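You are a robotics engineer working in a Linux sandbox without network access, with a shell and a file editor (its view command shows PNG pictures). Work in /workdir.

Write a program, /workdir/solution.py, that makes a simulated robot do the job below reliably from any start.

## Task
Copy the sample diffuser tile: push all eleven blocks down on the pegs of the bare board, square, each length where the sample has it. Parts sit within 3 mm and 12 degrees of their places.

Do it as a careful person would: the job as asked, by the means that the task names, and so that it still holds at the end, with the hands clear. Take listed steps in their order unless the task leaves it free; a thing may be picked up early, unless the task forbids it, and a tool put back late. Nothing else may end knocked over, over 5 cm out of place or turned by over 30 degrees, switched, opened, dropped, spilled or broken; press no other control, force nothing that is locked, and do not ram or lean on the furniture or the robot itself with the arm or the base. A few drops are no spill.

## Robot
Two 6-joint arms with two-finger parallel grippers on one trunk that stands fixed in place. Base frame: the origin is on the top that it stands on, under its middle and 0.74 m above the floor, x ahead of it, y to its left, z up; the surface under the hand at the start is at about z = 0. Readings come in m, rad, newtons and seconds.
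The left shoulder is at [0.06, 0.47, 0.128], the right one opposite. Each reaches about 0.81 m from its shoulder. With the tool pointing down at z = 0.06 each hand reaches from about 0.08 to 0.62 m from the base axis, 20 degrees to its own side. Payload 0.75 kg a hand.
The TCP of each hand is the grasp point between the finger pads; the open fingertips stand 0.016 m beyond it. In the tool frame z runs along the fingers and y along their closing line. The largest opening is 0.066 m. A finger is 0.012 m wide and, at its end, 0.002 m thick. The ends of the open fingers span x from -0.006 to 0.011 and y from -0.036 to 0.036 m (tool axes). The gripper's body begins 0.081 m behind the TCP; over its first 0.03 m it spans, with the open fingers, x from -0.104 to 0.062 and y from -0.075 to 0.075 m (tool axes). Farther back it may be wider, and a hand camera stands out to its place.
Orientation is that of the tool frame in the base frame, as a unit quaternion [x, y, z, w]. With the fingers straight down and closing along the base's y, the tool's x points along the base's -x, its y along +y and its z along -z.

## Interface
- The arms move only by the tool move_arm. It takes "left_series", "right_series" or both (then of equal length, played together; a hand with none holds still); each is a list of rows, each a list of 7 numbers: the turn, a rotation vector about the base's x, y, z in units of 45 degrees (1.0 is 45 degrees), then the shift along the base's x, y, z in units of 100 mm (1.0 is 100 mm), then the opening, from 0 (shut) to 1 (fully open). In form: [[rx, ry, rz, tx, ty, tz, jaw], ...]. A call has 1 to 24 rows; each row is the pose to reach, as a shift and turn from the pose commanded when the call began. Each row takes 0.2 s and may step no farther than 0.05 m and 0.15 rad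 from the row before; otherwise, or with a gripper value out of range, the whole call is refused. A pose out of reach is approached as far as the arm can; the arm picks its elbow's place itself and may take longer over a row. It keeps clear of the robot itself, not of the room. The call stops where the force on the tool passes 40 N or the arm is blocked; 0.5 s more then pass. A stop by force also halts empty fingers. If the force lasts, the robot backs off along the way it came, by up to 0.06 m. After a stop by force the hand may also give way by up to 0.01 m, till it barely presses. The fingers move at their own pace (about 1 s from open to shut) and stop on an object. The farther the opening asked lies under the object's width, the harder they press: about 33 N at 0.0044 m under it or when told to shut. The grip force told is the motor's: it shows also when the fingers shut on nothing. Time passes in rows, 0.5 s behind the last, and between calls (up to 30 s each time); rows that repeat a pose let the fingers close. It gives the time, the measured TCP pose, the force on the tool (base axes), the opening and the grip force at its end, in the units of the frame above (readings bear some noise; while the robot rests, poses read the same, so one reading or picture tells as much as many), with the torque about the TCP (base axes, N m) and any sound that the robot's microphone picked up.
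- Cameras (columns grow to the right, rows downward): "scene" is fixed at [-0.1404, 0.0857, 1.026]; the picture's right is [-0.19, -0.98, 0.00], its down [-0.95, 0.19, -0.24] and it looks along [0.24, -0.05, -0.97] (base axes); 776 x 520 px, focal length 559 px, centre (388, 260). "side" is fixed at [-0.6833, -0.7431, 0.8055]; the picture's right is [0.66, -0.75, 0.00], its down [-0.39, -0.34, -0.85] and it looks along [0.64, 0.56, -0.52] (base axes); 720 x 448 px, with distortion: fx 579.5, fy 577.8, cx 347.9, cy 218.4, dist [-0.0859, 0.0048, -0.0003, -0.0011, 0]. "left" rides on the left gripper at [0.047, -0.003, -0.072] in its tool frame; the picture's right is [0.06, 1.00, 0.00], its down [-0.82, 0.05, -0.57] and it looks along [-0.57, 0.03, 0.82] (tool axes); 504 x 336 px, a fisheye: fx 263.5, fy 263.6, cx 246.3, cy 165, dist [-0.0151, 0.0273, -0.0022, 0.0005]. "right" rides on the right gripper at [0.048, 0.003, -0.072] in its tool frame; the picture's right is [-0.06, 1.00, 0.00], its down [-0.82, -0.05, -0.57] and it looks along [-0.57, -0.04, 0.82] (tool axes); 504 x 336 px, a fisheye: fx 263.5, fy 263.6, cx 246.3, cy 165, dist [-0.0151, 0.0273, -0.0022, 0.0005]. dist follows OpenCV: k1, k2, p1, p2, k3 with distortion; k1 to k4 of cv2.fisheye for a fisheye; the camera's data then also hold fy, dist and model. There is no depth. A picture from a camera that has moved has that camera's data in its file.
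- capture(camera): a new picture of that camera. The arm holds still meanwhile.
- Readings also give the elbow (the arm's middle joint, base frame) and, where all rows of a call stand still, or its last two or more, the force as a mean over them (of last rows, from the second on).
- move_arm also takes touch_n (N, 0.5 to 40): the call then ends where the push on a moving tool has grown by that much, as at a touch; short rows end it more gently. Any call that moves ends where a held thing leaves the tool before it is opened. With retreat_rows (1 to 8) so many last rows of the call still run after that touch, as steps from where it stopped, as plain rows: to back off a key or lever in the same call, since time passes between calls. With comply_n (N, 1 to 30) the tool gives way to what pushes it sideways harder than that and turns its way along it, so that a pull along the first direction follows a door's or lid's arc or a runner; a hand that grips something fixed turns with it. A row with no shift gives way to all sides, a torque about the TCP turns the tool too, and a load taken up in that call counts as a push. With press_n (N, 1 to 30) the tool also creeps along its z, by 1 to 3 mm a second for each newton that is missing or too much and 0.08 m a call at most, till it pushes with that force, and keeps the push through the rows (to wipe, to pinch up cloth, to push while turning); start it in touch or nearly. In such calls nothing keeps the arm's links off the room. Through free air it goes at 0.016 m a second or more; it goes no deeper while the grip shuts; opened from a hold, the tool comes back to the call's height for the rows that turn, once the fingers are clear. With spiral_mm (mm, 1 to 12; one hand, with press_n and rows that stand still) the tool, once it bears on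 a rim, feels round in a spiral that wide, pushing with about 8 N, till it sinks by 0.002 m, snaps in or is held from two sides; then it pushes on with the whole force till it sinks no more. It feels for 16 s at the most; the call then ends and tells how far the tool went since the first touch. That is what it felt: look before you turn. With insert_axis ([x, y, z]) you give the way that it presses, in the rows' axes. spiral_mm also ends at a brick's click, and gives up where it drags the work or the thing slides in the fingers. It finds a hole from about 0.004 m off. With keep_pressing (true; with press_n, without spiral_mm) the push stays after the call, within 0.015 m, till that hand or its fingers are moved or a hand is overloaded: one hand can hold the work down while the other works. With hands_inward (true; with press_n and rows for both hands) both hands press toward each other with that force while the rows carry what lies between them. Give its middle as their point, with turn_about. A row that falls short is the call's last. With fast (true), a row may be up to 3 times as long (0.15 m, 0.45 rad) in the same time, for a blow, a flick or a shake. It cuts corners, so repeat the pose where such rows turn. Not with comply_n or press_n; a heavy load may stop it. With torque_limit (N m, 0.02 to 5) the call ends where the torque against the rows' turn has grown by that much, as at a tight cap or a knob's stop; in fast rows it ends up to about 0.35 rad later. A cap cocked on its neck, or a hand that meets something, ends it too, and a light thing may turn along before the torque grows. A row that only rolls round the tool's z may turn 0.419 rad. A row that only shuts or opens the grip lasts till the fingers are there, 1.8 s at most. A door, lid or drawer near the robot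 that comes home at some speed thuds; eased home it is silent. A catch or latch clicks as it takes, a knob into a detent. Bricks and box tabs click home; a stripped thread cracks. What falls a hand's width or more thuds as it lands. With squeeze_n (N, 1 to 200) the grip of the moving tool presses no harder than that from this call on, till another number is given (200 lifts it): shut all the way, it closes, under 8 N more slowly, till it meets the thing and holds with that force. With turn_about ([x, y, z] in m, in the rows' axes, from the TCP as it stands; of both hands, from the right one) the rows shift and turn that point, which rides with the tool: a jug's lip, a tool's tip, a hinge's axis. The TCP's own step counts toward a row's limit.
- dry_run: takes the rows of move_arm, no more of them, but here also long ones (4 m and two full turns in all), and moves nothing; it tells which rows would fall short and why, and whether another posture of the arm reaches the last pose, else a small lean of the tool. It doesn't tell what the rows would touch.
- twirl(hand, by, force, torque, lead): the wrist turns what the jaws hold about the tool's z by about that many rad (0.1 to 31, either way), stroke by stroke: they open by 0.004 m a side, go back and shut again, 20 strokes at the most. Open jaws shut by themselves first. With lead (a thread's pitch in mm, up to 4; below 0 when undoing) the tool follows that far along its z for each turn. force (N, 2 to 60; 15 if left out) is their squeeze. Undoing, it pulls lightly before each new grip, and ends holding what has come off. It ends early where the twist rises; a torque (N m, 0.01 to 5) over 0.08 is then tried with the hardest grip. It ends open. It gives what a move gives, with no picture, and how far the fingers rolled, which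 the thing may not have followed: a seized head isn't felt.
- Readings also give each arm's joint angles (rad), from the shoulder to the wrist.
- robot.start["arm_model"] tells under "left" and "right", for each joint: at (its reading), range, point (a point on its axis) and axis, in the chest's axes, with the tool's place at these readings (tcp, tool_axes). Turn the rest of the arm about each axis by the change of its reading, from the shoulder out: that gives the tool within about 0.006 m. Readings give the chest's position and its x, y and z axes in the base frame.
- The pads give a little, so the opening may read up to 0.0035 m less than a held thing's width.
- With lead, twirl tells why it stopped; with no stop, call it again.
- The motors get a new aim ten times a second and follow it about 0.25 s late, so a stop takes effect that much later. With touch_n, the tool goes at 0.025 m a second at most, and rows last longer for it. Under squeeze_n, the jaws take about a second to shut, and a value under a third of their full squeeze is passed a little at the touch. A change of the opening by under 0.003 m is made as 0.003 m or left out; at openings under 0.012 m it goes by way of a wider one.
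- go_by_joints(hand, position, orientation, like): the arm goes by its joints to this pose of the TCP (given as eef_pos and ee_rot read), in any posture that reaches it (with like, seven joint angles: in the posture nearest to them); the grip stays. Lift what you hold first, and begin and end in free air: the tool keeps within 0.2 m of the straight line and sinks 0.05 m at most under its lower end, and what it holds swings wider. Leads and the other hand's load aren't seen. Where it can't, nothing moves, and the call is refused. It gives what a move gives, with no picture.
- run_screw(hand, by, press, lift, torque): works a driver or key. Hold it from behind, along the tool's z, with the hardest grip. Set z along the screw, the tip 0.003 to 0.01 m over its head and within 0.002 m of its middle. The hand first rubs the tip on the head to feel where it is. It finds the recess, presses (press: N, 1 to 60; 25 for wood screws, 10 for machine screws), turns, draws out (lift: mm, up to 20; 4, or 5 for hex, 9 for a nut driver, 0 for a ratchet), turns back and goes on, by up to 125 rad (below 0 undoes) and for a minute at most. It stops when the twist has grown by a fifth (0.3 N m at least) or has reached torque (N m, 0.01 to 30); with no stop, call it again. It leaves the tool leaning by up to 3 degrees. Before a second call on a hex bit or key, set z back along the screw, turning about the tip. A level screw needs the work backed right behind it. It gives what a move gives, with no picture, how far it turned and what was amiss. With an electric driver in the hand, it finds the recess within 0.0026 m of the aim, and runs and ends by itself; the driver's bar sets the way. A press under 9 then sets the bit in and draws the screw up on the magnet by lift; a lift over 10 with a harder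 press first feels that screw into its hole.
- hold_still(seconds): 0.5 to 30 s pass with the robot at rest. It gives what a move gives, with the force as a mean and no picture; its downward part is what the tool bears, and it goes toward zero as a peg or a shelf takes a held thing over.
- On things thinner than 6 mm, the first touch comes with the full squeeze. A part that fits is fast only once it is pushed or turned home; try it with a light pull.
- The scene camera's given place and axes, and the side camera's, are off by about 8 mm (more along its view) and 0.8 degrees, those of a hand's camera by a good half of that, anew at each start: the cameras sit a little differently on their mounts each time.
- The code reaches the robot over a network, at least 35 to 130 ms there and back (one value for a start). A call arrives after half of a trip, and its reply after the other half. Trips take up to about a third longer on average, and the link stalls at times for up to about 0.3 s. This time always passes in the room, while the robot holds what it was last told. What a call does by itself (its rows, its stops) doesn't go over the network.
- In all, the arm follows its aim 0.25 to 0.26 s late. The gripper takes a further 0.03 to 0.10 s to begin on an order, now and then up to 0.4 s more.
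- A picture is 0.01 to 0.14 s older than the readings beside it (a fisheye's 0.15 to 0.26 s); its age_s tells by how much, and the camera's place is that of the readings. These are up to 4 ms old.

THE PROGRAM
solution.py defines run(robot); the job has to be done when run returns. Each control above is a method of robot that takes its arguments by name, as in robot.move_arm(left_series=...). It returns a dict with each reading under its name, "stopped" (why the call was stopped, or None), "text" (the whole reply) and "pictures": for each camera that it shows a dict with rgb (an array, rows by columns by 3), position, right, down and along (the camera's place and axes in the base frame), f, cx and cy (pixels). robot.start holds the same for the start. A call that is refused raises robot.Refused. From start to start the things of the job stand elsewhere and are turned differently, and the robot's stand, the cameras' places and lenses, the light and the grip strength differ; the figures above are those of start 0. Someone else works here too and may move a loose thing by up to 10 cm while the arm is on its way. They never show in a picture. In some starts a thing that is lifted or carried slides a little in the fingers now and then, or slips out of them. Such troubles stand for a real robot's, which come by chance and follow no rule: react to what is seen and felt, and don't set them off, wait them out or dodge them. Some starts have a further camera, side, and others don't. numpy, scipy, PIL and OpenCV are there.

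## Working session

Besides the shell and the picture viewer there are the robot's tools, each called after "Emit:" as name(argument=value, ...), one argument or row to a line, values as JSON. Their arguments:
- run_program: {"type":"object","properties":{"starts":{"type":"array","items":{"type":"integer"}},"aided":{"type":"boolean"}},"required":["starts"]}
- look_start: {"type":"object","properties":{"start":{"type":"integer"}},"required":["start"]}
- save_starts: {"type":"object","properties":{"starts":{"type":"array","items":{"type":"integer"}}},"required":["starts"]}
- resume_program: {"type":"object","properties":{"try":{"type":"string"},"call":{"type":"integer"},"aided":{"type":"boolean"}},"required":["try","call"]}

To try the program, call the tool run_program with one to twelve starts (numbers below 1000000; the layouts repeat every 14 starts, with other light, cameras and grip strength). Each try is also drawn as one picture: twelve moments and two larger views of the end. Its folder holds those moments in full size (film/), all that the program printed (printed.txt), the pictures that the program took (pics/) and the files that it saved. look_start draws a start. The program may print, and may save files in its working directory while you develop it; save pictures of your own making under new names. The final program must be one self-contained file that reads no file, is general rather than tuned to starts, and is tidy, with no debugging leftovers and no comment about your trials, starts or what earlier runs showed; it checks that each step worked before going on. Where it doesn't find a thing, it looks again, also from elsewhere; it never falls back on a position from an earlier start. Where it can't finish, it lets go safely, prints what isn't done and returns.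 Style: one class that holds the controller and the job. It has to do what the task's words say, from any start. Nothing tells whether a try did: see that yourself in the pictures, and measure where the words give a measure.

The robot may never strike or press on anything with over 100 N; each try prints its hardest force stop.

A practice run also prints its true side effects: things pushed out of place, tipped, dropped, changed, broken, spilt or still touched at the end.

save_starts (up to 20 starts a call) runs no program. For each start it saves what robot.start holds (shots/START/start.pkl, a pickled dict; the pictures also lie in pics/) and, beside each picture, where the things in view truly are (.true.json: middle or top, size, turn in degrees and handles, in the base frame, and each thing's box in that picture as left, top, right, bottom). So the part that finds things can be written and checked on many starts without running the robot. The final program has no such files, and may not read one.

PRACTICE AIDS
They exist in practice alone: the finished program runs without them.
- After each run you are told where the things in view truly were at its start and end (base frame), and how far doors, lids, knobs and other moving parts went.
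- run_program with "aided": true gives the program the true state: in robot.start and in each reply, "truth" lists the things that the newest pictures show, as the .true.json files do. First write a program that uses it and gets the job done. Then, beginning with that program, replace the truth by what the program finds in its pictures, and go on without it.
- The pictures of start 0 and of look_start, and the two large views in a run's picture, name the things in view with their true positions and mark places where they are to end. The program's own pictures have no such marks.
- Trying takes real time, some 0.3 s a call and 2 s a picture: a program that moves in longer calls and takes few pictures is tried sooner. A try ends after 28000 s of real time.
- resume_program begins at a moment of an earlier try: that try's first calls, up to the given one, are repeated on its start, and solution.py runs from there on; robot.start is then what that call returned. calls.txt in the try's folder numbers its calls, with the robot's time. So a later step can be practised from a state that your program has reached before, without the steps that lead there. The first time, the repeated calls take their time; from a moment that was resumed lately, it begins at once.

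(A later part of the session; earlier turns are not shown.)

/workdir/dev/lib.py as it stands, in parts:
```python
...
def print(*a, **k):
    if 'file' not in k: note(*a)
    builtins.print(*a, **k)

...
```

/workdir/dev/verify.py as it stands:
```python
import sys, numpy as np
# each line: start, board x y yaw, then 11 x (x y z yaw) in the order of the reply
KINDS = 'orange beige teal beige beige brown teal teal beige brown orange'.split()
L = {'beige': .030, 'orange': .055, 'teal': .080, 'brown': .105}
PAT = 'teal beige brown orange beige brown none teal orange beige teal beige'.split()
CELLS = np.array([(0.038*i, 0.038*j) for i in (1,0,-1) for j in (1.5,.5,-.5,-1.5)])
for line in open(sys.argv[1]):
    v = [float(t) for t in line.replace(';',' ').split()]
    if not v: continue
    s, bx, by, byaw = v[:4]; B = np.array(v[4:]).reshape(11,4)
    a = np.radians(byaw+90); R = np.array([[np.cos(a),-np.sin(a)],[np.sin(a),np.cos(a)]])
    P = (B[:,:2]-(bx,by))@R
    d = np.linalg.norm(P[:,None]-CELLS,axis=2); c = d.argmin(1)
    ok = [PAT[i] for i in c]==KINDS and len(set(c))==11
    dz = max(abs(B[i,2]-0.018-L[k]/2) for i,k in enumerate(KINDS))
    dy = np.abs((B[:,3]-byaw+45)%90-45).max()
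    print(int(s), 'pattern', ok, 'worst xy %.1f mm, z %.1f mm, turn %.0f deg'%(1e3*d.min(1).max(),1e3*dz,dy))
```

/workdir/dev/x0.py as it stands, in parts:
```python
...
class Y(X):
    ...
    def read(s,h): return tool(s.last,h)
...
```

Emit:
run_program(
  starts=[398,372,304,369,352,337,324,322,317,392,378,342],
)

```text
start 398: the program ran to its end; ended at 384 s after 334 calls; force stops 0; side effects: none; picture: runs/060_start398/film.png
truly, at the start (base frame, m): pegged diffuser board middle [0.156, -0.073, 0.015], turned -75.0 degrees; medium diffuser block middle [0.004, 0.15, 0.028], turned -88.0 degrees; short diffuser block middle [0.047, -0.264, 0.015], turned -69.0 degrees; long diffuser block middle [0.137, -0.25, 0.04], turned -99.0 degrees; short diffuser block middle [0.095, 0.308, 0.015], turned -84.0 degrees; short diffuser block middle [0.187, -0.325, 0.015], turned -125.0 degrees; extra long diffuser block middle [0.032, 0.095, 0.053], turned -82.0 degrees; long diffuser block middle [0.123, 0.204, 0.04], turned -48.0 degrees; long diffuser block middle [-0.019, -0.224, 0.04], turned -72.0 degrees; short diffuser block middle [0.183, 0.273, 0.015], turned -46.0 degrees; extra long diffuser block middle [0.312, -0.171, 0.053], turned -92.0 degrees; medium diffuser block middle [0.222, -0.239, 0.028], turned -65.0 degrees; sample diffuser tile middle [0.407, 0.076, 0.062], turned -54.0 degrees; sample sign middle [0.402, -0.324, 0.107], turned -88.0 degrees; offcuts carton middle [0.5, 0.408, 0.06], turned -86.0 degrees
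truly, at the end (base frame, m): pegged diffuser board middle [0.157, -0.069, 0.015], turned -75.0 degrees; medium diffuser block middle [0.105, -0.024, 0.046], turned -164.0 degrees; short diffuser block middle [0.135, -0.134, 0.033], turned -165.0 degrees; long diffuser block middle [0.125, -0.098, 0.058], turned -75.0 degrees; short diffuser block middle [0.142, -0.014, 0.033], turned 15.0 degrees; short diffuser block middle [0.116, -0.061, 0.033], turned -74.0 degrees; extra long diffuser block middle [0.152, -0.051, 0.071], turned -74.0 degrees; long diffuser block middle [0.178, -0.004, 0.058], turned -74.0 degrees; long diffuser block middle [0.172, -0.124, 0.058], turned 15.0 degrees; short diffuser block middle [0.189, -0.041, 0.033], turned -75.0 degrees; extra long diffuser block middle [0.199, -0.077, 0.071], turned 15.0 degrees; medium diffuser block middle [0.209, -0.114, 0.046], turned 105.0 degrees; sample sign middle [0.402, -0.324, 0.107], turned -88.0 degrees; offcuts carton middle [0.5, 0.408, 0.06], turned -86.0 degrees

start 372: the program ran to its end; ended at 376 s after 333 calls; force stops 0; side effects: none; picture: runs/060_start372/film.png
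truly, at the start (base frame, m): pegged diffuser board middle [0.151, -0.057, 0.015], turned -81.0 degrees; medium diffuser block middle [0.014, 0.109, 0.028], turned -65.0 degrees; short diffuser block middle [0.007, -0.322, 0.015], turned -73.0 degrees; long diffuser block middle [0.029, -0.127, 0.04], turned -66.0 degrees; short diffuser block middle [0.134, 0.224, 0.015], turned -93.0 degrees; short diffuser block middle [0.185, -0.329, 0.015], turned -90.0 degrees; extra long diffuser block middle [0.117, 0.091, 0.053], turned -121.0 degrees; long diffuser block middle [0.272, 0.059, 0.04], turned -79.0 degrees; long diffuser block middle [0.095, -0.232, 0.04], turned -57.0 degrees; short diffuser block middle [0.197, 0.258, 0.015], turned -86.0 degrees; extra long diffuser block middle [0.189, -0.262, 0.053], turned -116.0 degrees; medium diffuser block middle [0.192, -0.197, 0.028], turned -83.0 degrees; sample diffuser tile middle [0.425, 0.0, 0.062], turned -68.0 degrees; sample sign middle [0.346, -0.262, 0.107], turned -92.0 degrees; offcuts carton middle [0.5, 0.408, 0.06], turned -86.0 degrees
truly, at the end (base frame, m): pegged diffuser board middle [0.151, -0.057, 0.015], turned -80.0 degrees; medium diffuser block middle [0.104, -0.007, 0.046], turned -170.0 degrees; short diffuser block middle [0.111, -0.045, 0.033], turned -170.0 degrees; long diffuser block middle [0.117, -0.082, 0.058], turned -171.0 degrees; short diffuser block middle [0.142, 0.0, 0.033], turned -82.0 degrees; short diffuser block middle [0.124, -0.12, 0.033], turned -171.0 degrees; extra long diffuser block middle [0.148, -0.038, 0.071], turned -80.0 degrees; long diffuser block middle [0.179, 0.006, 0.058], turned -81.0 degrees; long diffuser block middle [0.16, -0.113,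 0.058], turned -171.0 degrees; short diffuser block middle [0.185, -0.032, 0.033], turned -170.0 degrees; extra long diffuser block middle [0.191, -0.07, 0.071], turned -80.0 degrees; medium diffuser block middle [0.198, -0.107, 0.046], turned -80.0 degrees; sample sign middle [0.346, -0.262, 0.107], turned -92.0 degrees; offcuts carton middle [0.5, 0.408, 0.06], turned -86.0 degrees

start 304: the program ran to its end; ended at 470 s after 386 calls; force stops 0; side effects: none; picture: runs/060_start304/film.png
truly, at the start (base frame, m): pegged diffuser board middle [0.167, -0.049, 0.015], turned -93.0 degrees; medium diffuser block middle [0.013, 0.132, 0.028], turned -123.0 degrees; short diffuser block middle [0.067, -0.303, 0.015], turned -124.0 degrees; long diffuser block middle [0.159, -0.243, 0.04], turned -60.0 degrees; short diffuser block middle [0.035, 0.235, 0.015], turned -135.0 degrees; short diffuser block middle [0.253, -0.322, 0.015], turned -97.0 degrees; extra long diffuser block middle [0.198, 0.098, 0.053], turned -117.0 degrees; long diffuser block middle [0.14, 0.16, 0.04], turned -108.0 degrees; long diffuser block middle [0.02, -0.232, 0.04], turned -45.0 degrees; short diffuser block middle [0.179, 0.227, 0.015], turned -104.0 degrees; extra long diffuser block middle [0.258, -0.21, 0.053], turned -129.0 degrees; medium diffuser block middle [0.133, -0.307, 0.028], turned -103.0 degrees; sample diffuser tile middle [0.342, -0.032, 0.062], turned -88.0 degrees; sample sign middle [0.4, -0.275, 0.107], turned -103.0 degrees; offcuts carton middle [0.5, 0.408, 0.06], turned -86.0 degrees
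truly, at the end (base frame, m): pegged diffuser board middle [0.167, -0.049, 0.015], turned -93.0 degrees; medium diffuser block middle [0.133, 0.009, 0.046], turned 177.0 degrees; short diffuser block middle [0.127, -0.104, 0.033], turned 87.0 degrees; long diffuser block middle [0.164, -0.107, 0.058], turned -93.0 degrees; short diffuser block middle [0.17, 0.007, 0.033], turned -93.0 degrees; short diffuser block middle [0.13, -0.029, 0.033], turned 87.0 degrees; extra long diffuser block middle [0.168, -0.03, 0.071], turned 177.0 degrees; long diffuser block middle [0.208, 0.005, 0.058], turned 177.0 degrees; long diffuser block middle [0.129, -0.067, 0.058], turned 177.0 degrees; short diffuser block middle [0.206, -0.033, 0.033], turned 87.0 degrees; extra long diffuser block middle [0.205, -0.071, 0.071], turned -93.0 degrees; medium diffuser block middle [0.203, -0.109, 0.046], turned -93.0 degrees; sample sign middle [0.4, -0.275, 0.107], turned -103.0 degrees; offcuts carton middle [0.5, 0.408, 0.06], turned -86.0 degrees

start 369: the program ran to its end; ended at 419 s after 352 calls; force stops 0; side effects: none; picture: runs/060_start369/film.png
truly, at the start (base frame, m): pegged diffuser board middle [0.153, -0.06, 0.015], turned -97.0 degrees; medium diffuser block middle [-0.034, 0.119, 0.028], turned -67.0 degrees; short diffuser block middle [0.127, -0.304, 0.015], turned -67.0 degrees; long diffuser block middle [0.117, -0.229, 0.04], turned -103.0 degrees; short diffuser block middle [0.162, 0.234, 0.015], turned -83.0 degrees; short diffuser block middle [0.227, -0.275, 0.015], turned -109.0 degrees; extra long diffuser block middle [0.141, 0.131, 0.053], turned -100.0 degrees; long diffuser block middle [0.252, 0.178, 0.04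], turned -43.0 degrees; long diffuser block middle [0.0, -0.146, 0.04], turned -118.0 degrees; short diffuser block middle [0.114, 0.317, 0.015], turned -120.0 degrees; extra long diffuser block middle [0.273, -0.193, 0.053], turned -127.0 degrees; medium diffuser block middle [0.187, -0.214, 0.028], turned -100.0 degrees; sample diffuser tile middle [0.428, 0.094, 0.062], turned -56.0 degrees; sample sign middle [0.456, -0.253, 0.107], turned -79.0 degrees; offcuts carton middle [0.5, 0.408, 0.06], turned -86.0 degrees
truly, at the end (base frame, m): pegged diffuser board middle [0.155, -0.054, 0.015], turned -97.0 degrees; medium diffuser block middle [0.124, 0.006, 0.046], turned 173.0 degrees; short diffuser block middle [0.195, -0.04, 0.033], turned -97.0 degrees; long diffuser block middle [0.149, -0.111, 0.058], turned 173.0 degrees; short diffuser block middle [0.162, 0.003, 0.033], turned 173.0 degrees; short diffuser block middle [0.11, -0.106, 0.033], turned -96.0 degrees; extra long diffuser block middle [0.158, -0.035, 0.071], turned -97.0 degrees; long diffuser block middle [0.2, -0.002, 0.058], turned -96.0 degrees; long diffuser block middle [0.115, -0.069, 0.058], turned 83.0 degrees; short diffuser block middle [0.12, -0.032, 0.033], turned -97.0 degrees; extra long diffuser block middle [0.191, -0.077, 0.071], turned -96.0 degrees; medium diffuser block middle [0.186, -0.115, 0.046], turned -7.0 degrees; offcuts carton middle [0.5, 0.408, 0.06], turned -86.0 degrees; sample sign middle [0.456, -0.253, 0.107], turned -79.0 degrees
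Trouble: the block slipped out of the hand

start 352: the program ran to its end; ended at 440 s after 355 calls; force stops 0; side effects: none; picture: runs/060_start352/film.png
truly, at the start (base frame, m): pegged diffuser board middle [0.158, 0.051, 0.015], turned -74.0 degrees; medium diffuser block middle [0.027, 0.12, 0.028], turned -117.0 degrees; short diffuser block middle [0.078, -0.257, 0.015], turned -95.0 degrees; long diffuser block middle [0.123, -0.137, 0.04], turned -109.0 degrees; short diffuser block middle [0.113, 0.313, 0.015], turned -129.0 degrees; short diffuser block middle [0.145, -0.23, 0.015], turned -96.0 degrees; extra long diffuser block middle [0.127, 0.243, 0.053], turned -65.0 degrees; long diffuser block middle [0.239, 0.234, 0.04], turned -72.0 degrees; long diffuser block middle [-0.021, -0.17, 0.04], turned -73.0 degrees; short diffuser block middle [0.313, 0.28, 0.015], turned -72.0 degrees; extra long diffuser block middle [0.191, -0.133, 0.053], turned -81.0 degrees; medium diffuser block middle [0.163, -0.301, 0.028], turned -83.0 degrees; offcuts carton middle [0.5, 0.458, 0.06], turned -86.0 degrees; sample sign middle [0.49, -0.141, 0.107], turned -103.0 degrees; sample diffuser tile middle [0.377, 0.121, 0.062], turned -101.0 degrees
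truly, at the end (base frame, m): pegged diffuser board middle [0.159, 0.051, 0.015], turned -74.0 degrees; medium diffuser block middle [0.107, 0.095, 0.046], turned -164.0 degrees; short diffuser block middle [0.117, 0.058, 0.033], turned -164.0 degrees; long diffuser block middle [0.128, 0.022, 0.058], turned 106.0 degrees; short diffuser block middle [0.143, 0.106, 0.033], turned -74.0 degrees; short diffuser block middle [0.138, -0.015, 0.033], turned -164.0 degrees; extra long diffuser block middle [0.153, 0.069, 0.071], turned -74.0 degrees; long diffuser block middle [0.179, 0.116, 0.058], turned -74.0 degrees; long diffuser block middle [0.175, -0.004, 0.058], turned -164.0 degrees; short diffuser block middle [0.19, 0.079, 0.033], turned 16.0 degrees; extra long diffuser block middle [0.201, 0.043, 0.071], turned -74.0 degrees; medium diffuser block middle [0.211, 0.006, 0.046], turned 106.0 degrees; offcuts carton middle [0.5, 0.458, 0.06], turned -86.0 degrees; sample diffuser tile middle [0.377, 0.121, 0.062], turned -101.0 degrees
Trouble: the beige block is not as it was

start 337: the program ran to its end; ended at 394 s after 344 calls; force stops 0; side effects: none; picture: runs/060_start337/film.png
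truly, at the start (base frame, m): pegged diffuser board middle [0.159, -0.03, 0.015], turned -79.0 degrees; medium diffuser block middle [-0.033, 0.087, 0.028], turned -63.0 degrees; short diffuser block middle [0.164, -0.324, 0.015], turned -87.0 degrees; long diffuser block middle [0.177, -0.219, 0.04], turned -110.0 degrees; short diffuser block middle [0.044, 0.186, 0.015], turned -78.0 degrees; short diffuser block middle [0.235, -0.308, 0.015], turned -94.0 degrees; extra long diffuser block middle [0.143, 0.123, 0.053], turned -77.0 degrees; long diffuser block middle [0.163, 0.215, 0.04], turned -113.0 degrees; long diffuser block middle [0.025, -0.155, 0.04], turned -63.0 degrees; short diffuser block middle [0.295, 0.224, 0.015], turned -78.0 degrees; extra long diffuser block middle [0.337, -0.122, 0.053], turned -61.0 degrees; medium diffuser block middle [0.085, -0.231, 0.028], turned -122.0 degrees; sample diffuser tile middle [0.402, 0.076, 0.062], turned -82.0 degrees; sample sign middle [0.395, -0.314, 0.107], turned -57.0 degrees; offcuts carton middle [0.5, 0.408, 0.06], turned -86.0 degrees
truly, at the end (base frame, m): pegged diffuser board middle [0.158, -0.027, 0.015], turned -78.0 degrees; medium diffuser block middle [0.11, 0.02, 0.046], turned -168.0 degrees; short diffuser block middle [0.117, -0.017, 0.033], turned -168.0 degrees; long diffuser block middle [0.17, -0.083, 0.058], turned -168.0 degrees; short diffuser block middle [0.147, 0.029, 0.033], turned 102.0 degrees; short diffuser block middle [0.133, -0.091, 0.033], turned 102.0 degrees; extra long diffuser block middle [0.154, -0.009, 0.071], turned -79.0 degrees; long diffuser block middle [0.183, 0.036, 0.058], turned -168.0 degrees; long diffuser block middle [0.125, -0.054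, 0.058], turned 12.0 degrees; short diffuser block middle [0.191, -0.001, 0.033], turned -78.0 degrees; extra long diffuser block middle [0.199, -0.038, 0.071], turned -168.0 degrees; medium diffuser block middle [0.207, -0.075, 0.046], turned -78.0 degrees; sample sign middle [0.395, -0.314, 0.107], turned -57.0 degrees; offcuts carton middle [0.5, 0.408, 0.06], turned -86.0 degrees

start 324: the program ran to its end; ended at 414 s after 364 calls; force stops 0; side effects: none; picture: runs/060_start324/film.png
truly, at the start (base frame, m): pegged diffuser board middle [0.158, 0.051, 0.015], turned -74.0 degrees; medium diffuser block middle [0.027, 0.12, 0.028], turned -117.0 degrees; short diffuser block middle [0.078, -0.257, 0.015], turned -95.0 degrees; long diffuser block middle [0.123, -0.137, 0.04], turned -109.0 degrees; short diffuser block middle [0.113, 0.313, 0.015], turned -129.0 degrees; short diffuser block middle [0.145, -0.23, 0.015], turned -96.0 degrees; extra long diffuser block middle [0.127, 0.243, 0.053], turned -65.0 degrees; long diffuser block middle [0.239, 0.234, 0.04], turned -72.0 degrees; long diffuser block middle [-0.021, -0.17, 0.04], turned -73.0 degrees; short diffuser block middle [0.313, 0.28, 0.015], turned -72.0 degrees; extra long diffuser block middle [0.191, -0.133, 0.053], turned -81.0 degrees; medium diffuser block middle [0.163, -0.301, 0.028], turned -83.0 degrees; offcuts carton middle [0.5, 0.458, 0.06], turned -86.0 degrees; sample sign middle [0.49, -0.141, 0.107], turned -103.0 degrees
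truly, at the end (base frame, m): pegged diffuser board middle [0.159, 0.06, 0.015], turned -75.0 degrees; medium diffuser block middle [0.108, 0.105, 0.046], turned -165.0 degrees; short diffuser block middle [0.118, 0.069, 0.033], turned -75.0 degrees; long diffuser block middle [0.173, 0.005, 0.058], turned -165.0 degrees; short diffuser block middle [0.19, 0.088, 0.033], turned 15.0 degrees; short diffuser block middle [0.137, -0.005, 0.033], turned 15.0 degrees; extra long diffuser block middle [0.154, 0.078, 0.071], turned -76.0 degrees; long diffuser block middle [0.181, 0.125, 0.058], turned -75.0 degrees; long diffuser block middle [0.127, 0.032, 0.058], turned -165.0 degrees; short diffuser block middle [0.145, 0.115, 0.033], turned 15.0 degrees; extra long diffuser block middle [0.201, 0.051, 0.071], turned -75.0 degrees; medium diffuser block middle [0.211, 0.014, 0.046], turned 105.0 degrees; offcuts carton middle [0.5, 0.458, 0.06], turned -86.0 degrees; sample diffuser tile middle [0.377, 0.121, 0.062], turned -101.0 degrees

start 322: the program ran to its end; ended at 410 s after 364 calls; force stops 0; side effects: none; picture: runs/060_start322/film.png
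truly, at the start (base frame, m): pegged diffuser board middle [0.162, -0.006, 0.015], turned -65.0 degrees; medium diffuser block middle [0.02, 0.186, 0.028], turned -102.0 degrees; short diffuser block middle [0.089, -0.236, 0.015], turned -75.0 degrees; long diffuser block middle [0.25, -0.155, 0.04], turned -76.0 degrees; short diffuser block middle [0.128, 0.216, 0.015], turned -99.0 degrees; short diffuser block middle [0.175, -0.326, 0.015], turned -75.0 degrees; extra long diffuser block middle [0.026, 0.094, 0.053], turned -103.0 degrees; long diffuser block middle [0.211, 0.199, 0.04], turned -89.0 degrees; long diffuser block middle [0.003, -0.237, 0.04], turned -72.0 degrees; short diffuser block middle [0.238, 0.269, 0.015], turned -118.0 degrees; extra long diffuser block middle [0.111, -0.159, 0.053], turned -73.0 degrees; medium diffuser block middle [0.206, -0.226, 0.028], turned -109.0 degrees; sample diffuser tile middle [0.391, -0.04, 0.062], turned -83.0 degrees; offcuts carton middle [0.5, 0.408, 0.06], turned -86.0 degrees; sample sign middle [0.441, -0.312, 0.107], turned -100.0 degrees
truly, at the end (base frame, m): pegged diffuser board middle [0.162, -0.008, 0.015], turned -65.0 degrees; medium diffuser block middle [0.22, -0.044, 0.046], turned 26.0 degrees; short diffuser block middle [0.137, 0.044, 0.033], turned 115.0 degrees; long diffuser block middle [0.136, -0.042, 0.058], turned -155.0 degrees; short diffuser block middle [0.188, 0.025, 0.033], turned -65.0 degrees; short diffuser block middle [0.119, -0.007, 0.033], turned -64.0 degrees; extra long diffuser block middle [0.153, 0.009, 0.071], turned -65.0 degrees; long diffuser block middle [0.171, 0.06, 0.058], turned -64.0 degrees; long diffuser block middle [0.186, -0.06, 0.058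], turned -154.0 degrees; short diffuser block middle [0.151, -0.077, 0.033], turned -65.0 degrees; extra long diffuser block middle [0.205, -0.009, 0.071], turned -64.0 degrees; medium diffuser block middle [0.103, 0.027, 0.046], turned -154.0 degrees; sample sign middle [0.441, -0.312, 0.107], turned -100.0 degrees; offcuts carton middle [0.5, 0.408, 0.06], turned -86.0 degrees
Trouble: the orange block is not as it was

start 317: the program ran to its end; ended at 424 s after 374 calls; force stops 0; side effects: none; picture: runs/060_start317/film.png
truly, at the start (base frame, m): pegged diffuser board middle [0.174, -0.034, 0.015], turned -77.0 degrees; medium diffuser block middle [0.139, 0.161, 0.028], turned -95.0 degrees; short diffuser block middle [-0.012, -0.27, 0.015], turned -130.0 degrees; long diffuser block middle [0.186, -0.203, 0.04], turned -106.0 degrees; short diffuser block middle [0.093, 0.225, 0.015], turned -119.0 degrees; short diffuser block middle [0.204, -0.266, 0.015], turned -105.0 degrees; extra long diffuser block middle [0.007, 0.092, 0.053], turned -127.0 degrees; long diffuser block middle [0.251, 0.159, 0.04], turned -72.0 degrees; long diffuser block middle [-0.012, -0.16, 0.04], turned -46.0 degrees; short diffuser block middle [0.314, 0.247, 0.015], turned -96.0 degrees; extra long diffuser block middle [0.242, -0.2, 0.053], turned -90.0 degrees; medium diffuser block middle [0.103, -0.275, 0.028], turned -86.0 degrees; sample diffuser tile middle [0.386, 0.011, 0.062], turned -65.0 degrees; sample sign middle [0.484, -0.237, 0.107], turned -90.0 degrees; offcuts carton middle [0.5, 0.408, 0.06], turned -86.0 degrees
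truly, at the end (base frame, m): pegged diffuser board middle [0.177, -0.035, 0.015], turned -77.0 degrees; medium diffuser block middle [0.128, 0.012, 0.046], turned -167.0 degrees; short diffuser block middle [0.136, -0.024, 0.033], turned -167.0 degrees; long diffuser block middle [0.145, -0.061, 0.058], turned -77.0 degrees; short diffuser block middle [0.21, -0.008, 0.033], turned -168.0 degrees; short diffuser block middle [0.152, -0.099, 0.033], turned -167.0 degrees; extra long diffuser block middle [0.173, -0.017, 0.071], turned -78.0 degrees; long diffuser block middle [0.202, 0.029, 0.058], turned -77.0 degrees; long diffuser block middle [0.19, -0.09, 0.058], turned -78.0 degrees; short diffuser block middle [0.164, 0.021, 0.033], turned -77.0 degrees; extra long diffuser block middle [0.218, -0.045, 0.071], turned -77.0 degrees; medium diffuser block middle [0.227, -0.082, 0.046], turned 102.0 degrees; offcuts carton middle [0.5, 0.408, 0.06], turned -86.0 degrees; sample sign middle [0.484, -0.237, 0.107], turned -90.0 degrees

start 392: the program ran to its end; ended at 427 s after 350 calls; force stops 0; side effects: none; picture: runs/060_start392/film.png
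truly, at the start (base frame, m): pegged diffuser board middle [0.162, -0.006, 0.015], turned -65.0 degrees; medium diffuser block middle [0.02, 0.186, 0.028], turned -102.0 degrees; short diffuser block middle [0.089, -0.236, 0.015], turned -75.0 degrees; long diffuser block middle [0.25, -0.155, 0.04], turned -76.0 degrees; short diffuser block middle [0.128, 0.216, 0.015], turned -99.0 degrees; short diffuser block middle [0.175, -0.326, 0.015], turned -75.0 degrees; extra long diffuser block middle [0.026, 0.094, 0.053], turned -103.0 degrees; long diffuser block middle [0.211, 0.199, 0.04], turned -89.0 degrees; long diffuser block middle [0.003, -0.237, 0.04], turned -72.0 degrees; short diffuser block middle [0.238, 0.269, 0.015], turned -118.0 degrees; extra long diffuser block middle [0.111, -0.159, 0.053], turned -73.0 degrees; medium diffuser block middle [0.206, -0.226, 0.028], turned -109.0 degrees; offcuts carton middle [0.5, 0.408, 0.06], turned -86.0 degrees; sample diffuser tile middle [0.391, -0.04, 0.062], turned -83.0 degrees; sample sign middle [0.441, -0.312, 0.107], turned -100.0 degrees
truly, at the end (base frame, m): pegged diffuser board middle [0.163, 0.001, 0.015], turned -67.0 degrees; medium diffuser block middle [0.221, -0.037, 0.046], turned -158.0 degrees; short diffuser block middle [0.141, 0.054, 0.033], turned -157.0 degrees; long diffuser block middle [0.185, -0.052, 0.058], turned 113.0 degrees; short diffuser block middle [0.15, -0.067, 0.033], turned -67.0 degrees; short diffuser block middle [0.121, 0.004, 0.033], turned -158.0 degrees; extra long diffuser block middle [0.156, 0.019, 0.071], turned -68.0 degrees; long diffuser block middle [0.177, 0.068, 0.058], turned -67.0 degrees; long diffuser block middle [0.135, -0.032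, 0.058], turned -158.0 degrees; short diffuser block middle [0.191, 0.033, 0.033], turned -67.0 degrees; extra long diffuser block middle [0.206, -0.003, 0.071], turned -67.0 degrees; medium diffuser block middle [0.106, 0.039, 0.046], turned -157.0 degrees; sample sign middle [0.441, -0.312, 0.107], turned -100.0 degrees; offcuts carton middle [0.5, 0.408, 0.06], turned -86.0 degrees

start 378: the program ran to its end; ended at 371 s after 331 calls; force stops 0; side effects: none; picture: runs/060_start378/film.png
truly, at the start (base frame, m): pegged diffuser board middle [0.162, -0.006, 0.015], turned -65.0 degrees; medium diffuser block middle [0.02, 0.186, 0.028], turned -102.0 degrees; short diffuser block middle [0.089, -0.236, 0.015], turned -75.0 degrees; long diffuser block middle [0.25, -0.155, 0.04], turned -76.0 degrees; short diffuser block middle [0.128, 0.216, 0.015], turned -99.0 degrees; short diffuser block middle [0.175, -0.326, 0.015], turned -75.0 degrees; extra long diffuser block middle [0.026, 0.094, 0.053], turned -103.0 degrees; long diffuser block middle [0.211, 0.199, 0.04], turned -89.0 degrees; long diffuser block middle [0.003, -0.237, 0.04], turned -72.0 degrees; short diffuser block middle [0.238, 0.269, 0.015], turned -118.0 degrees; extra long diffuser block middle [0.111, -0.159, 0.053], turned -73.0 degrees; medium diffuser block middle [0.206, -0.226, 0.028], turned -109.0 degrees; sample diffuser tile middle [0.391, -0.04, 0.062], turned -83.0 degrees; sample sign middle [0.441, -0.312, 0.107], turned -100.0 degrees; offcuts carton middle [0.5, 0.408, 0.06], turned -86.0 degrees
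truly, at the end (base frame, m): pegged diffuser board middle [0.161, -0.004, 0.015], turned -66.0 degrees; medium diffuser block middle [0.219, -0.041, 0.046], turned -156.0 degrees; short diffuser block middle [0.137, 0.048, 0.033], turned -155.0 degrees; long diffuser block middle [0.134, -0.037, 0.058], turned -156.0 degrees; short diffuser block middle [0.149, -0.071, 0.033], turned -66.0 degrees; short diffuser block middle [0.118, -0.003, 0.033], turned -66.0 degrees; extra long diffuser block middle [0.153, 0.013, 0.071], turned -66.0 degrees; long diffuser block middle [0.172, 0.063, 0.058], turned -66.0 degrees; long diffuser block middle [0.184, -0.056, 0.058], turned -156.0 degrees; short diffuser block middle [0.187, 0.029, 0.033], turned -66.0 degrees; extra long diffuser block middle [0.203, -0.006, 0.071], turned -66.0 degrees; medium diffuser block middle [0.102, 0.033, 0.046], turned -156.0 degrees; sample sign middle [0.441, -0.312, 0.107], turned -100.0 degrees; offcuts carton middle [0.5, 0.408, 0.06], turned -86.0 degrees

start 342: the program ran to its end; ended at 464 s after 370 calls; force stops 0; side effects: none; picture: runs/060_start342/film.png
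truly, at the start (base frame, m): pegged diffuser board middle [0.156, -0.073, 0.015], turned -75.0 degrees; medium diffuser block middle [0.004, 0.15, 0.028], turned -88.0 degrees; short diffuser block middle [0.047, -0.264, 0.015], turned -69.0 degrees; long diffuser block middle [0.137, -0.25, 0.04], turned -99.0 degrees; short diffuser block middle [0.095, 0.308, 0.015], turned -84.0 degrees; short diffuser block middle [0.187, -0.325, 0.015], turned -125.0 degrees; extra long diffuser block middle [0.032, 0.095, 0.053], turned -82.0 degrees; long diffuser block middle [0.123, 0.204, 0.04], turned -48.0 degrees; long diffuser block middle [-0.019, -0.224, 0.04], turned -72.0 degrees; short diffuser block middle [0.183, 0.273, 0.015], turned -46.0 degrees; extra long diffuser block middle [0.312, -0.171, 0.053], turned -92.0 degrees; medium diffuser block middle [0.222, -0.239, 0.028], turned -65.0 degrees; sample diffuser tile middle [0.407, 0.076, 0.062], turned -54.0 degrees; sample sign middle [0.402, -0.324, 0.107], turned -88.0 degrees; offcuts carton middle [0.5, 0.408, 0.06], turned -86.0 degrees
truly, at the end (base frame, m): pegged diffuser board middle [0.157, -0.071, 0.015], turned -74.0 degrees; medium diffuser block middle [0.104, -0.027, 0.046], turned -164.0 degrees; short diffuser block middle [0.136, -0.137, 0.033], turned -163.0 degrees; long diffuser block middle [0.126, -0.1, 0.058], turned -74.0 degrees; short diffuser block middle [0.141, -0.016, 0.033], turned 16.0 degrees; short diffuser block middle [0.115, -0.063, 0.033], turned -164.0 degrees; extra long diffuser block middle [0.151, -0.053, 0.071], turned -74.0 degrees; long diffuser block middle [0.177, -0.006, 0.058], turned -74.0 degrees; long diffuser block middle [0.172, -0.127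, 0.058], turned 16.0 degrees; short diffuser block middle [0.188, -0.043, 0.033], turned -75.0 degrees; extra long diffuser block middle [0.198, -0.079, 0.071], turned 15.0 degrees; medium diffuser block middle [0.209, -0.115, 0.046], turned 106.0 degrees; sample sign middle [0.402, -0.324, 0.107], turned -88.0 degrees; offcuts carton middle [0.5, 0.408, 0.06], turned -86.0 degrees
```

```bash
cd /workdir; cat > tmp/end060.txt <<'E'
398 .157 -.069 -75; .105 -.024 .046 -164 .135 -.134 .033 -165 .125 -.098 .058 -75 .142 -.014 .033 15 .116 -.061 .033 -74 .152 -.051 .071 -74 .178 -.004 .058 -74 .172 -.124 .058 15 .189 -.041 .033 -75 .199 -.077 .071 15 .209 -.114 .046 105
372 .151 -.057 -80; .104 -.007 .046 -170 .111 -.045 .033 -170 .117 -.082 .058 -171 .142 0 .033 -82 .124 -.12 .033 -171 .148 -.038 .071 -80 .179 .006 .058 -81 .16 -.113 .058 -171 .185 -.032 .033 -170 .191 -.07 .071 -80 .198 -.107 .046 -80
304 .167 -.049 -93; .133 .009 .046 177 .127 -.104 .033 87 .164 -.107 .058 -93 .17 .007 .033 -93 .13 -.029 .033 87 .168 -.03 .071 177 .208 .005 .058 177 .129 -.067 .058 177 .206 -.033 .033 87 .205 -.071 .071 -93 .203 -.109 .046 -93
369 .155 -.054 -97; .124 .006 .046 173 .195 -.04 .033 -97 .149 -.111 .058 173 .162 .003 .033 173 .11 -.106 .033 -96 .158 -.035 .071 -97 .2 -.002 .058 -96 .115 -.069 .058 83 .12 -.032 .033 -97 .191 -.077 .071 -96 .186 -.115 .046 -7
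352 .159 .051 -74; .107 .095 .046 -164 .117 .058 .033 -164 .128 .022 .058 106 .143 .106 .033 -74 .138 -.015 .033 -164 .153 .069 .071 -74 .179 .116 .058 -74 .175 -.004 .058 -164 .19 .079 .033 16 .201 .043 .071 -74 .211 .006 .046 106
337 .158 -.027 -78; .11 .02 .046 -168 .117 -.017 .033 -168 .17 -.083 .058 -168 .147 .029 .033 102 .133 -.091 .033 102 .154 -.009 .071 -79 .183 .036 .058 -168 .125 -.054 .058 12 .191 -.001 .033 -78 .199 -.038 .071 -168 .207 -.075 .046 -78
324 .159 .06 -75; .108 .105 .046 -165 .118 .069 .033 -75 .173 .005 .058 -165 .19 .088 .033 15 .137 -.005 .033 15 .154 .078 .071 -76 .181 .125 .058 -75 .127 .032 .058 -165 .145 .115 .033 15 .201 .051 .071 -75 .211 .014 .046 105
322 .162 -.008 -65; .22 -.044 .046 26 .137 .044 .033 115 .136 -.042 .058 -155 .188 .025 .033 -65 .119 -.007 .033 -64 .153 .009 .071 -65 .171 .06 .058 -64 .186 -.06 .058 -154 .151 -.077 .033 -65 .205 -.009 .071 -64 .103 .027 .046 -154
317 .177 -.035 -77; .128 .012 .046 -167 .136 -.024 .033 -167 .145 -.061 .058 -77 .21 -.008 .033 -168 .152 -.099 .033 -167 .173 -.017 .071 -78 .202 .029 .058 -77 .19 -.09 .058 -78 .164 .021 .033 -77 .218 -.045 .071 -77 .227 -.082 .046 102
392 .163 .001 -67; .221 -.037 .046 -158 .141 .054 .033 -157 .185 -.052 .058 113 .15 -.067 .033 -67 .121 .004 .033 -158 .156 .019 .071 -68 .177 .068 .058 -67 .135 -.032 .058 -158 .191 .033 .033 -67 .206 -.003 .071 -67 .106 .039 .046 -157
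378 .161 -.004 -66; .219 -.041 .046 -156 .137 .048 .033 -155 .134 -.037 .058 -156 .149 -.071 .033 -66 .118 -.003 .033 -66 .153 .013 .071 -66 .172 .063 .058 -66 .184 -.056 .058 -156 .187 .029 .033 -66 .203 -.006 .071 -66 .102 .033 .046 -156
342 .157 -.071 -74; .104 -.027 .046 -164 .136 -.137 .033 -163 .126 -.1 .058 -74 .141 -.016 .033 16 .115 -.063 .033 -164 .151 -.053 .071 -74 .177 -.006 .058 -74 .172 -.127 .058 16 .188 -.043 .033 -75 .198 -.079 .071 15 .209 -.115 .046 106
E
python3 dev/verify.py tmp/end060.txt; cmp solution.py final_059.py && cmp solution.py runs/060_start342/solution.py && echo same; grep -n "^import\|^from\|^class \|open(\|truth\|TODO\|start [0-9]" solution.py; grep -n "print(" solution.py; cat runs/059_start4*/printed.txt runs/060_start3*/printed.txt | sort | uniq -c
```

```text
398 pattern True worst xy 1.0 mm, z 0.5 mm, turn 1 deg
372 pattern True worst xy 1.2 mm, z 0.5 mm, turn 2 deg
304 pattern True worst xy 1.5 mm, z 0.5 mm, turn 0 deg
369 pattern True worst xy 1.5 mm, z 0.5 mm, turn 1 deg
352 pattern True worst xy 0.9 mm, z 0.5 mm, turn 0 deg
337 pattern True worst xy 1.3 mm, z 0.5 mm, turn 1 deg
324 pattern True worst xy 0.9 mm, z 0.5 mm, turn 1 deg
322 pattern True worst xy 1.4 mm, z 0.5 mm, turn 1 deg
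317 pattern True worst xy 1.3 mm, z 0.5 mm, turn 1 deg
392 pattern True worst xy 1.5 mm, z 0.5 mm, turn 1 deg
378 pattern True worst xy 1.2 mm, z 0.5 mm, turn 1 deg
342 pattern True worst xy 1.4 mm, z 0.5 mm, turn 1 deg
same
7:import itertools
8:from types import SimpleNamespace as Record
10:import cv2
11:import numpy as np
12:from scipy.ndimage import maximum_filter1d
13:from scipy.optimize import linear_sum_assignment
14:from scipy.spatial.transform import Rotation
770:class TileBuilder:
1629:            print('Trouble:', trouble)
1636:            print('Not done: the board and the sample could not be made out.')
1644:                print(f'Not done: {len(self.open_cells(kind))} {kind} still to be seated.')
      3 Trouble: the beige block is not as it was
      6 Trouble: the block slipped out of the hand
      2 Trouble: the left arm was stopped on its way
      1 Trouble: the orange block is not as it was
```

```bash
cd /workdir && cmp solution.py final_059.py && echo same && wc -l solution.py && python3 -c "
import ast
t=ast.parse(open('solution.py').read())
print([ (type(n).__name__, getattr(n,'name','')) for n in t.body if isinstance(n,(ast.ClassDef,ast.FunctionDef))])
" && grep -nE "open\(|truth|pickle|imwrite|\.save\(|np\.load|DEV|TODO" solution.py | head; ls -d */ | tail -30
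```

```text
same
1649 solution.py
[('FunctionDef', 'pose'), ('FunctionDef', 'frame'), ('FunctionDef', 'on_table'), ('FunctionDef', 'raised'), ('FunctionDef', 'invert'), ('FunctionDef', 'apply'), ('FunctionDef', 'gap'), ('FunctionDef', 'shifted'), ('FunctionDef', 'strides'), ('FunctionDef', 'in_steps'), ('FunctionDef', 'yaw_of'), ('FunctionDef', 'wrapped'), ('FunctionDef', 'grid'), ('FunctionDef', 'box'), ('FunctionDef', 'block'), ('FunctionDef', 'corners'), ('FunctionDef', 'middle'), ('FunctionDef', 'standing'), ('FunctionDef', 'laid'), ('FunctionDef', 'other_end'), ('FunctionDef', 'unrolled'), ('FunctionDef', 'settle'), ('FunctionDef', 'hits'), ('FunctionDef', 'forward'), ('FunctionDef', 'corrected'), ('FunctionDef', 'inverse'), ('FunctionDef', 'drawn_in'), ('FunctionDef', 'rest_pose'), ('FunctionDef', 'gripper_points'), ('FunctionDef', 'holds_on'), ('FunctionDef', 'between_pads'), ('FunctionDef', 'room'), ('FunctionDef', 'relief'), ('FunctionDef', 'vacant'), ('FunctionDef', 'camera_pose'), ('FunctionDef', 'project'), ('FunctionDef', 'pixels'), ('FunctionDef', 'in_sight'), ('FunctionDef', 'sample'), ('FunctionDef', 'make_view'), ('FunctionDef', 'table_colour'), ('FunctionDef', 'cover'), ('FunctionDef', 'finger_line'), ('FunctionDef', 'calibrate_mount'), ('FunctionDef', 'votes'), ('FunctionDef', 'footprints'), ('FunctionDef', 'rim_votes'), ('FunctionDef', 'best_slide'), ('FunctionDef', 'read_tile'), ('FunctionDef', 'find_sample'), ('FunctionDef', 'find_bare_board'), ('FunctionDef', 'peg_shade'), ('FunctionDef', 'hole_shade'), ('FunctionDef', 'find_sign'), ('FunctionDef', 'find_carton'), ('FunctionDef', 'outline'), ('FunctionDef', 'find_edges'), ('FunctionDef', 'fit'), ('FunctionDef', 'edge_field'), ('FunctionDef', 'find_tumbled'), ('FunctionDef', 'share'), ('FunctionDef',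 'spread'), ('ClassDef', 'TileBuilder'), ('FunctionDef', 'run')]
__pycache__/
dev/
pics/
runs/
shots/
src/
src_v1/
src_v2/
src_v3/
src_v4/
src_v5/
src_v6/
src_v7/
src_v8/
start0/
tmp/
```

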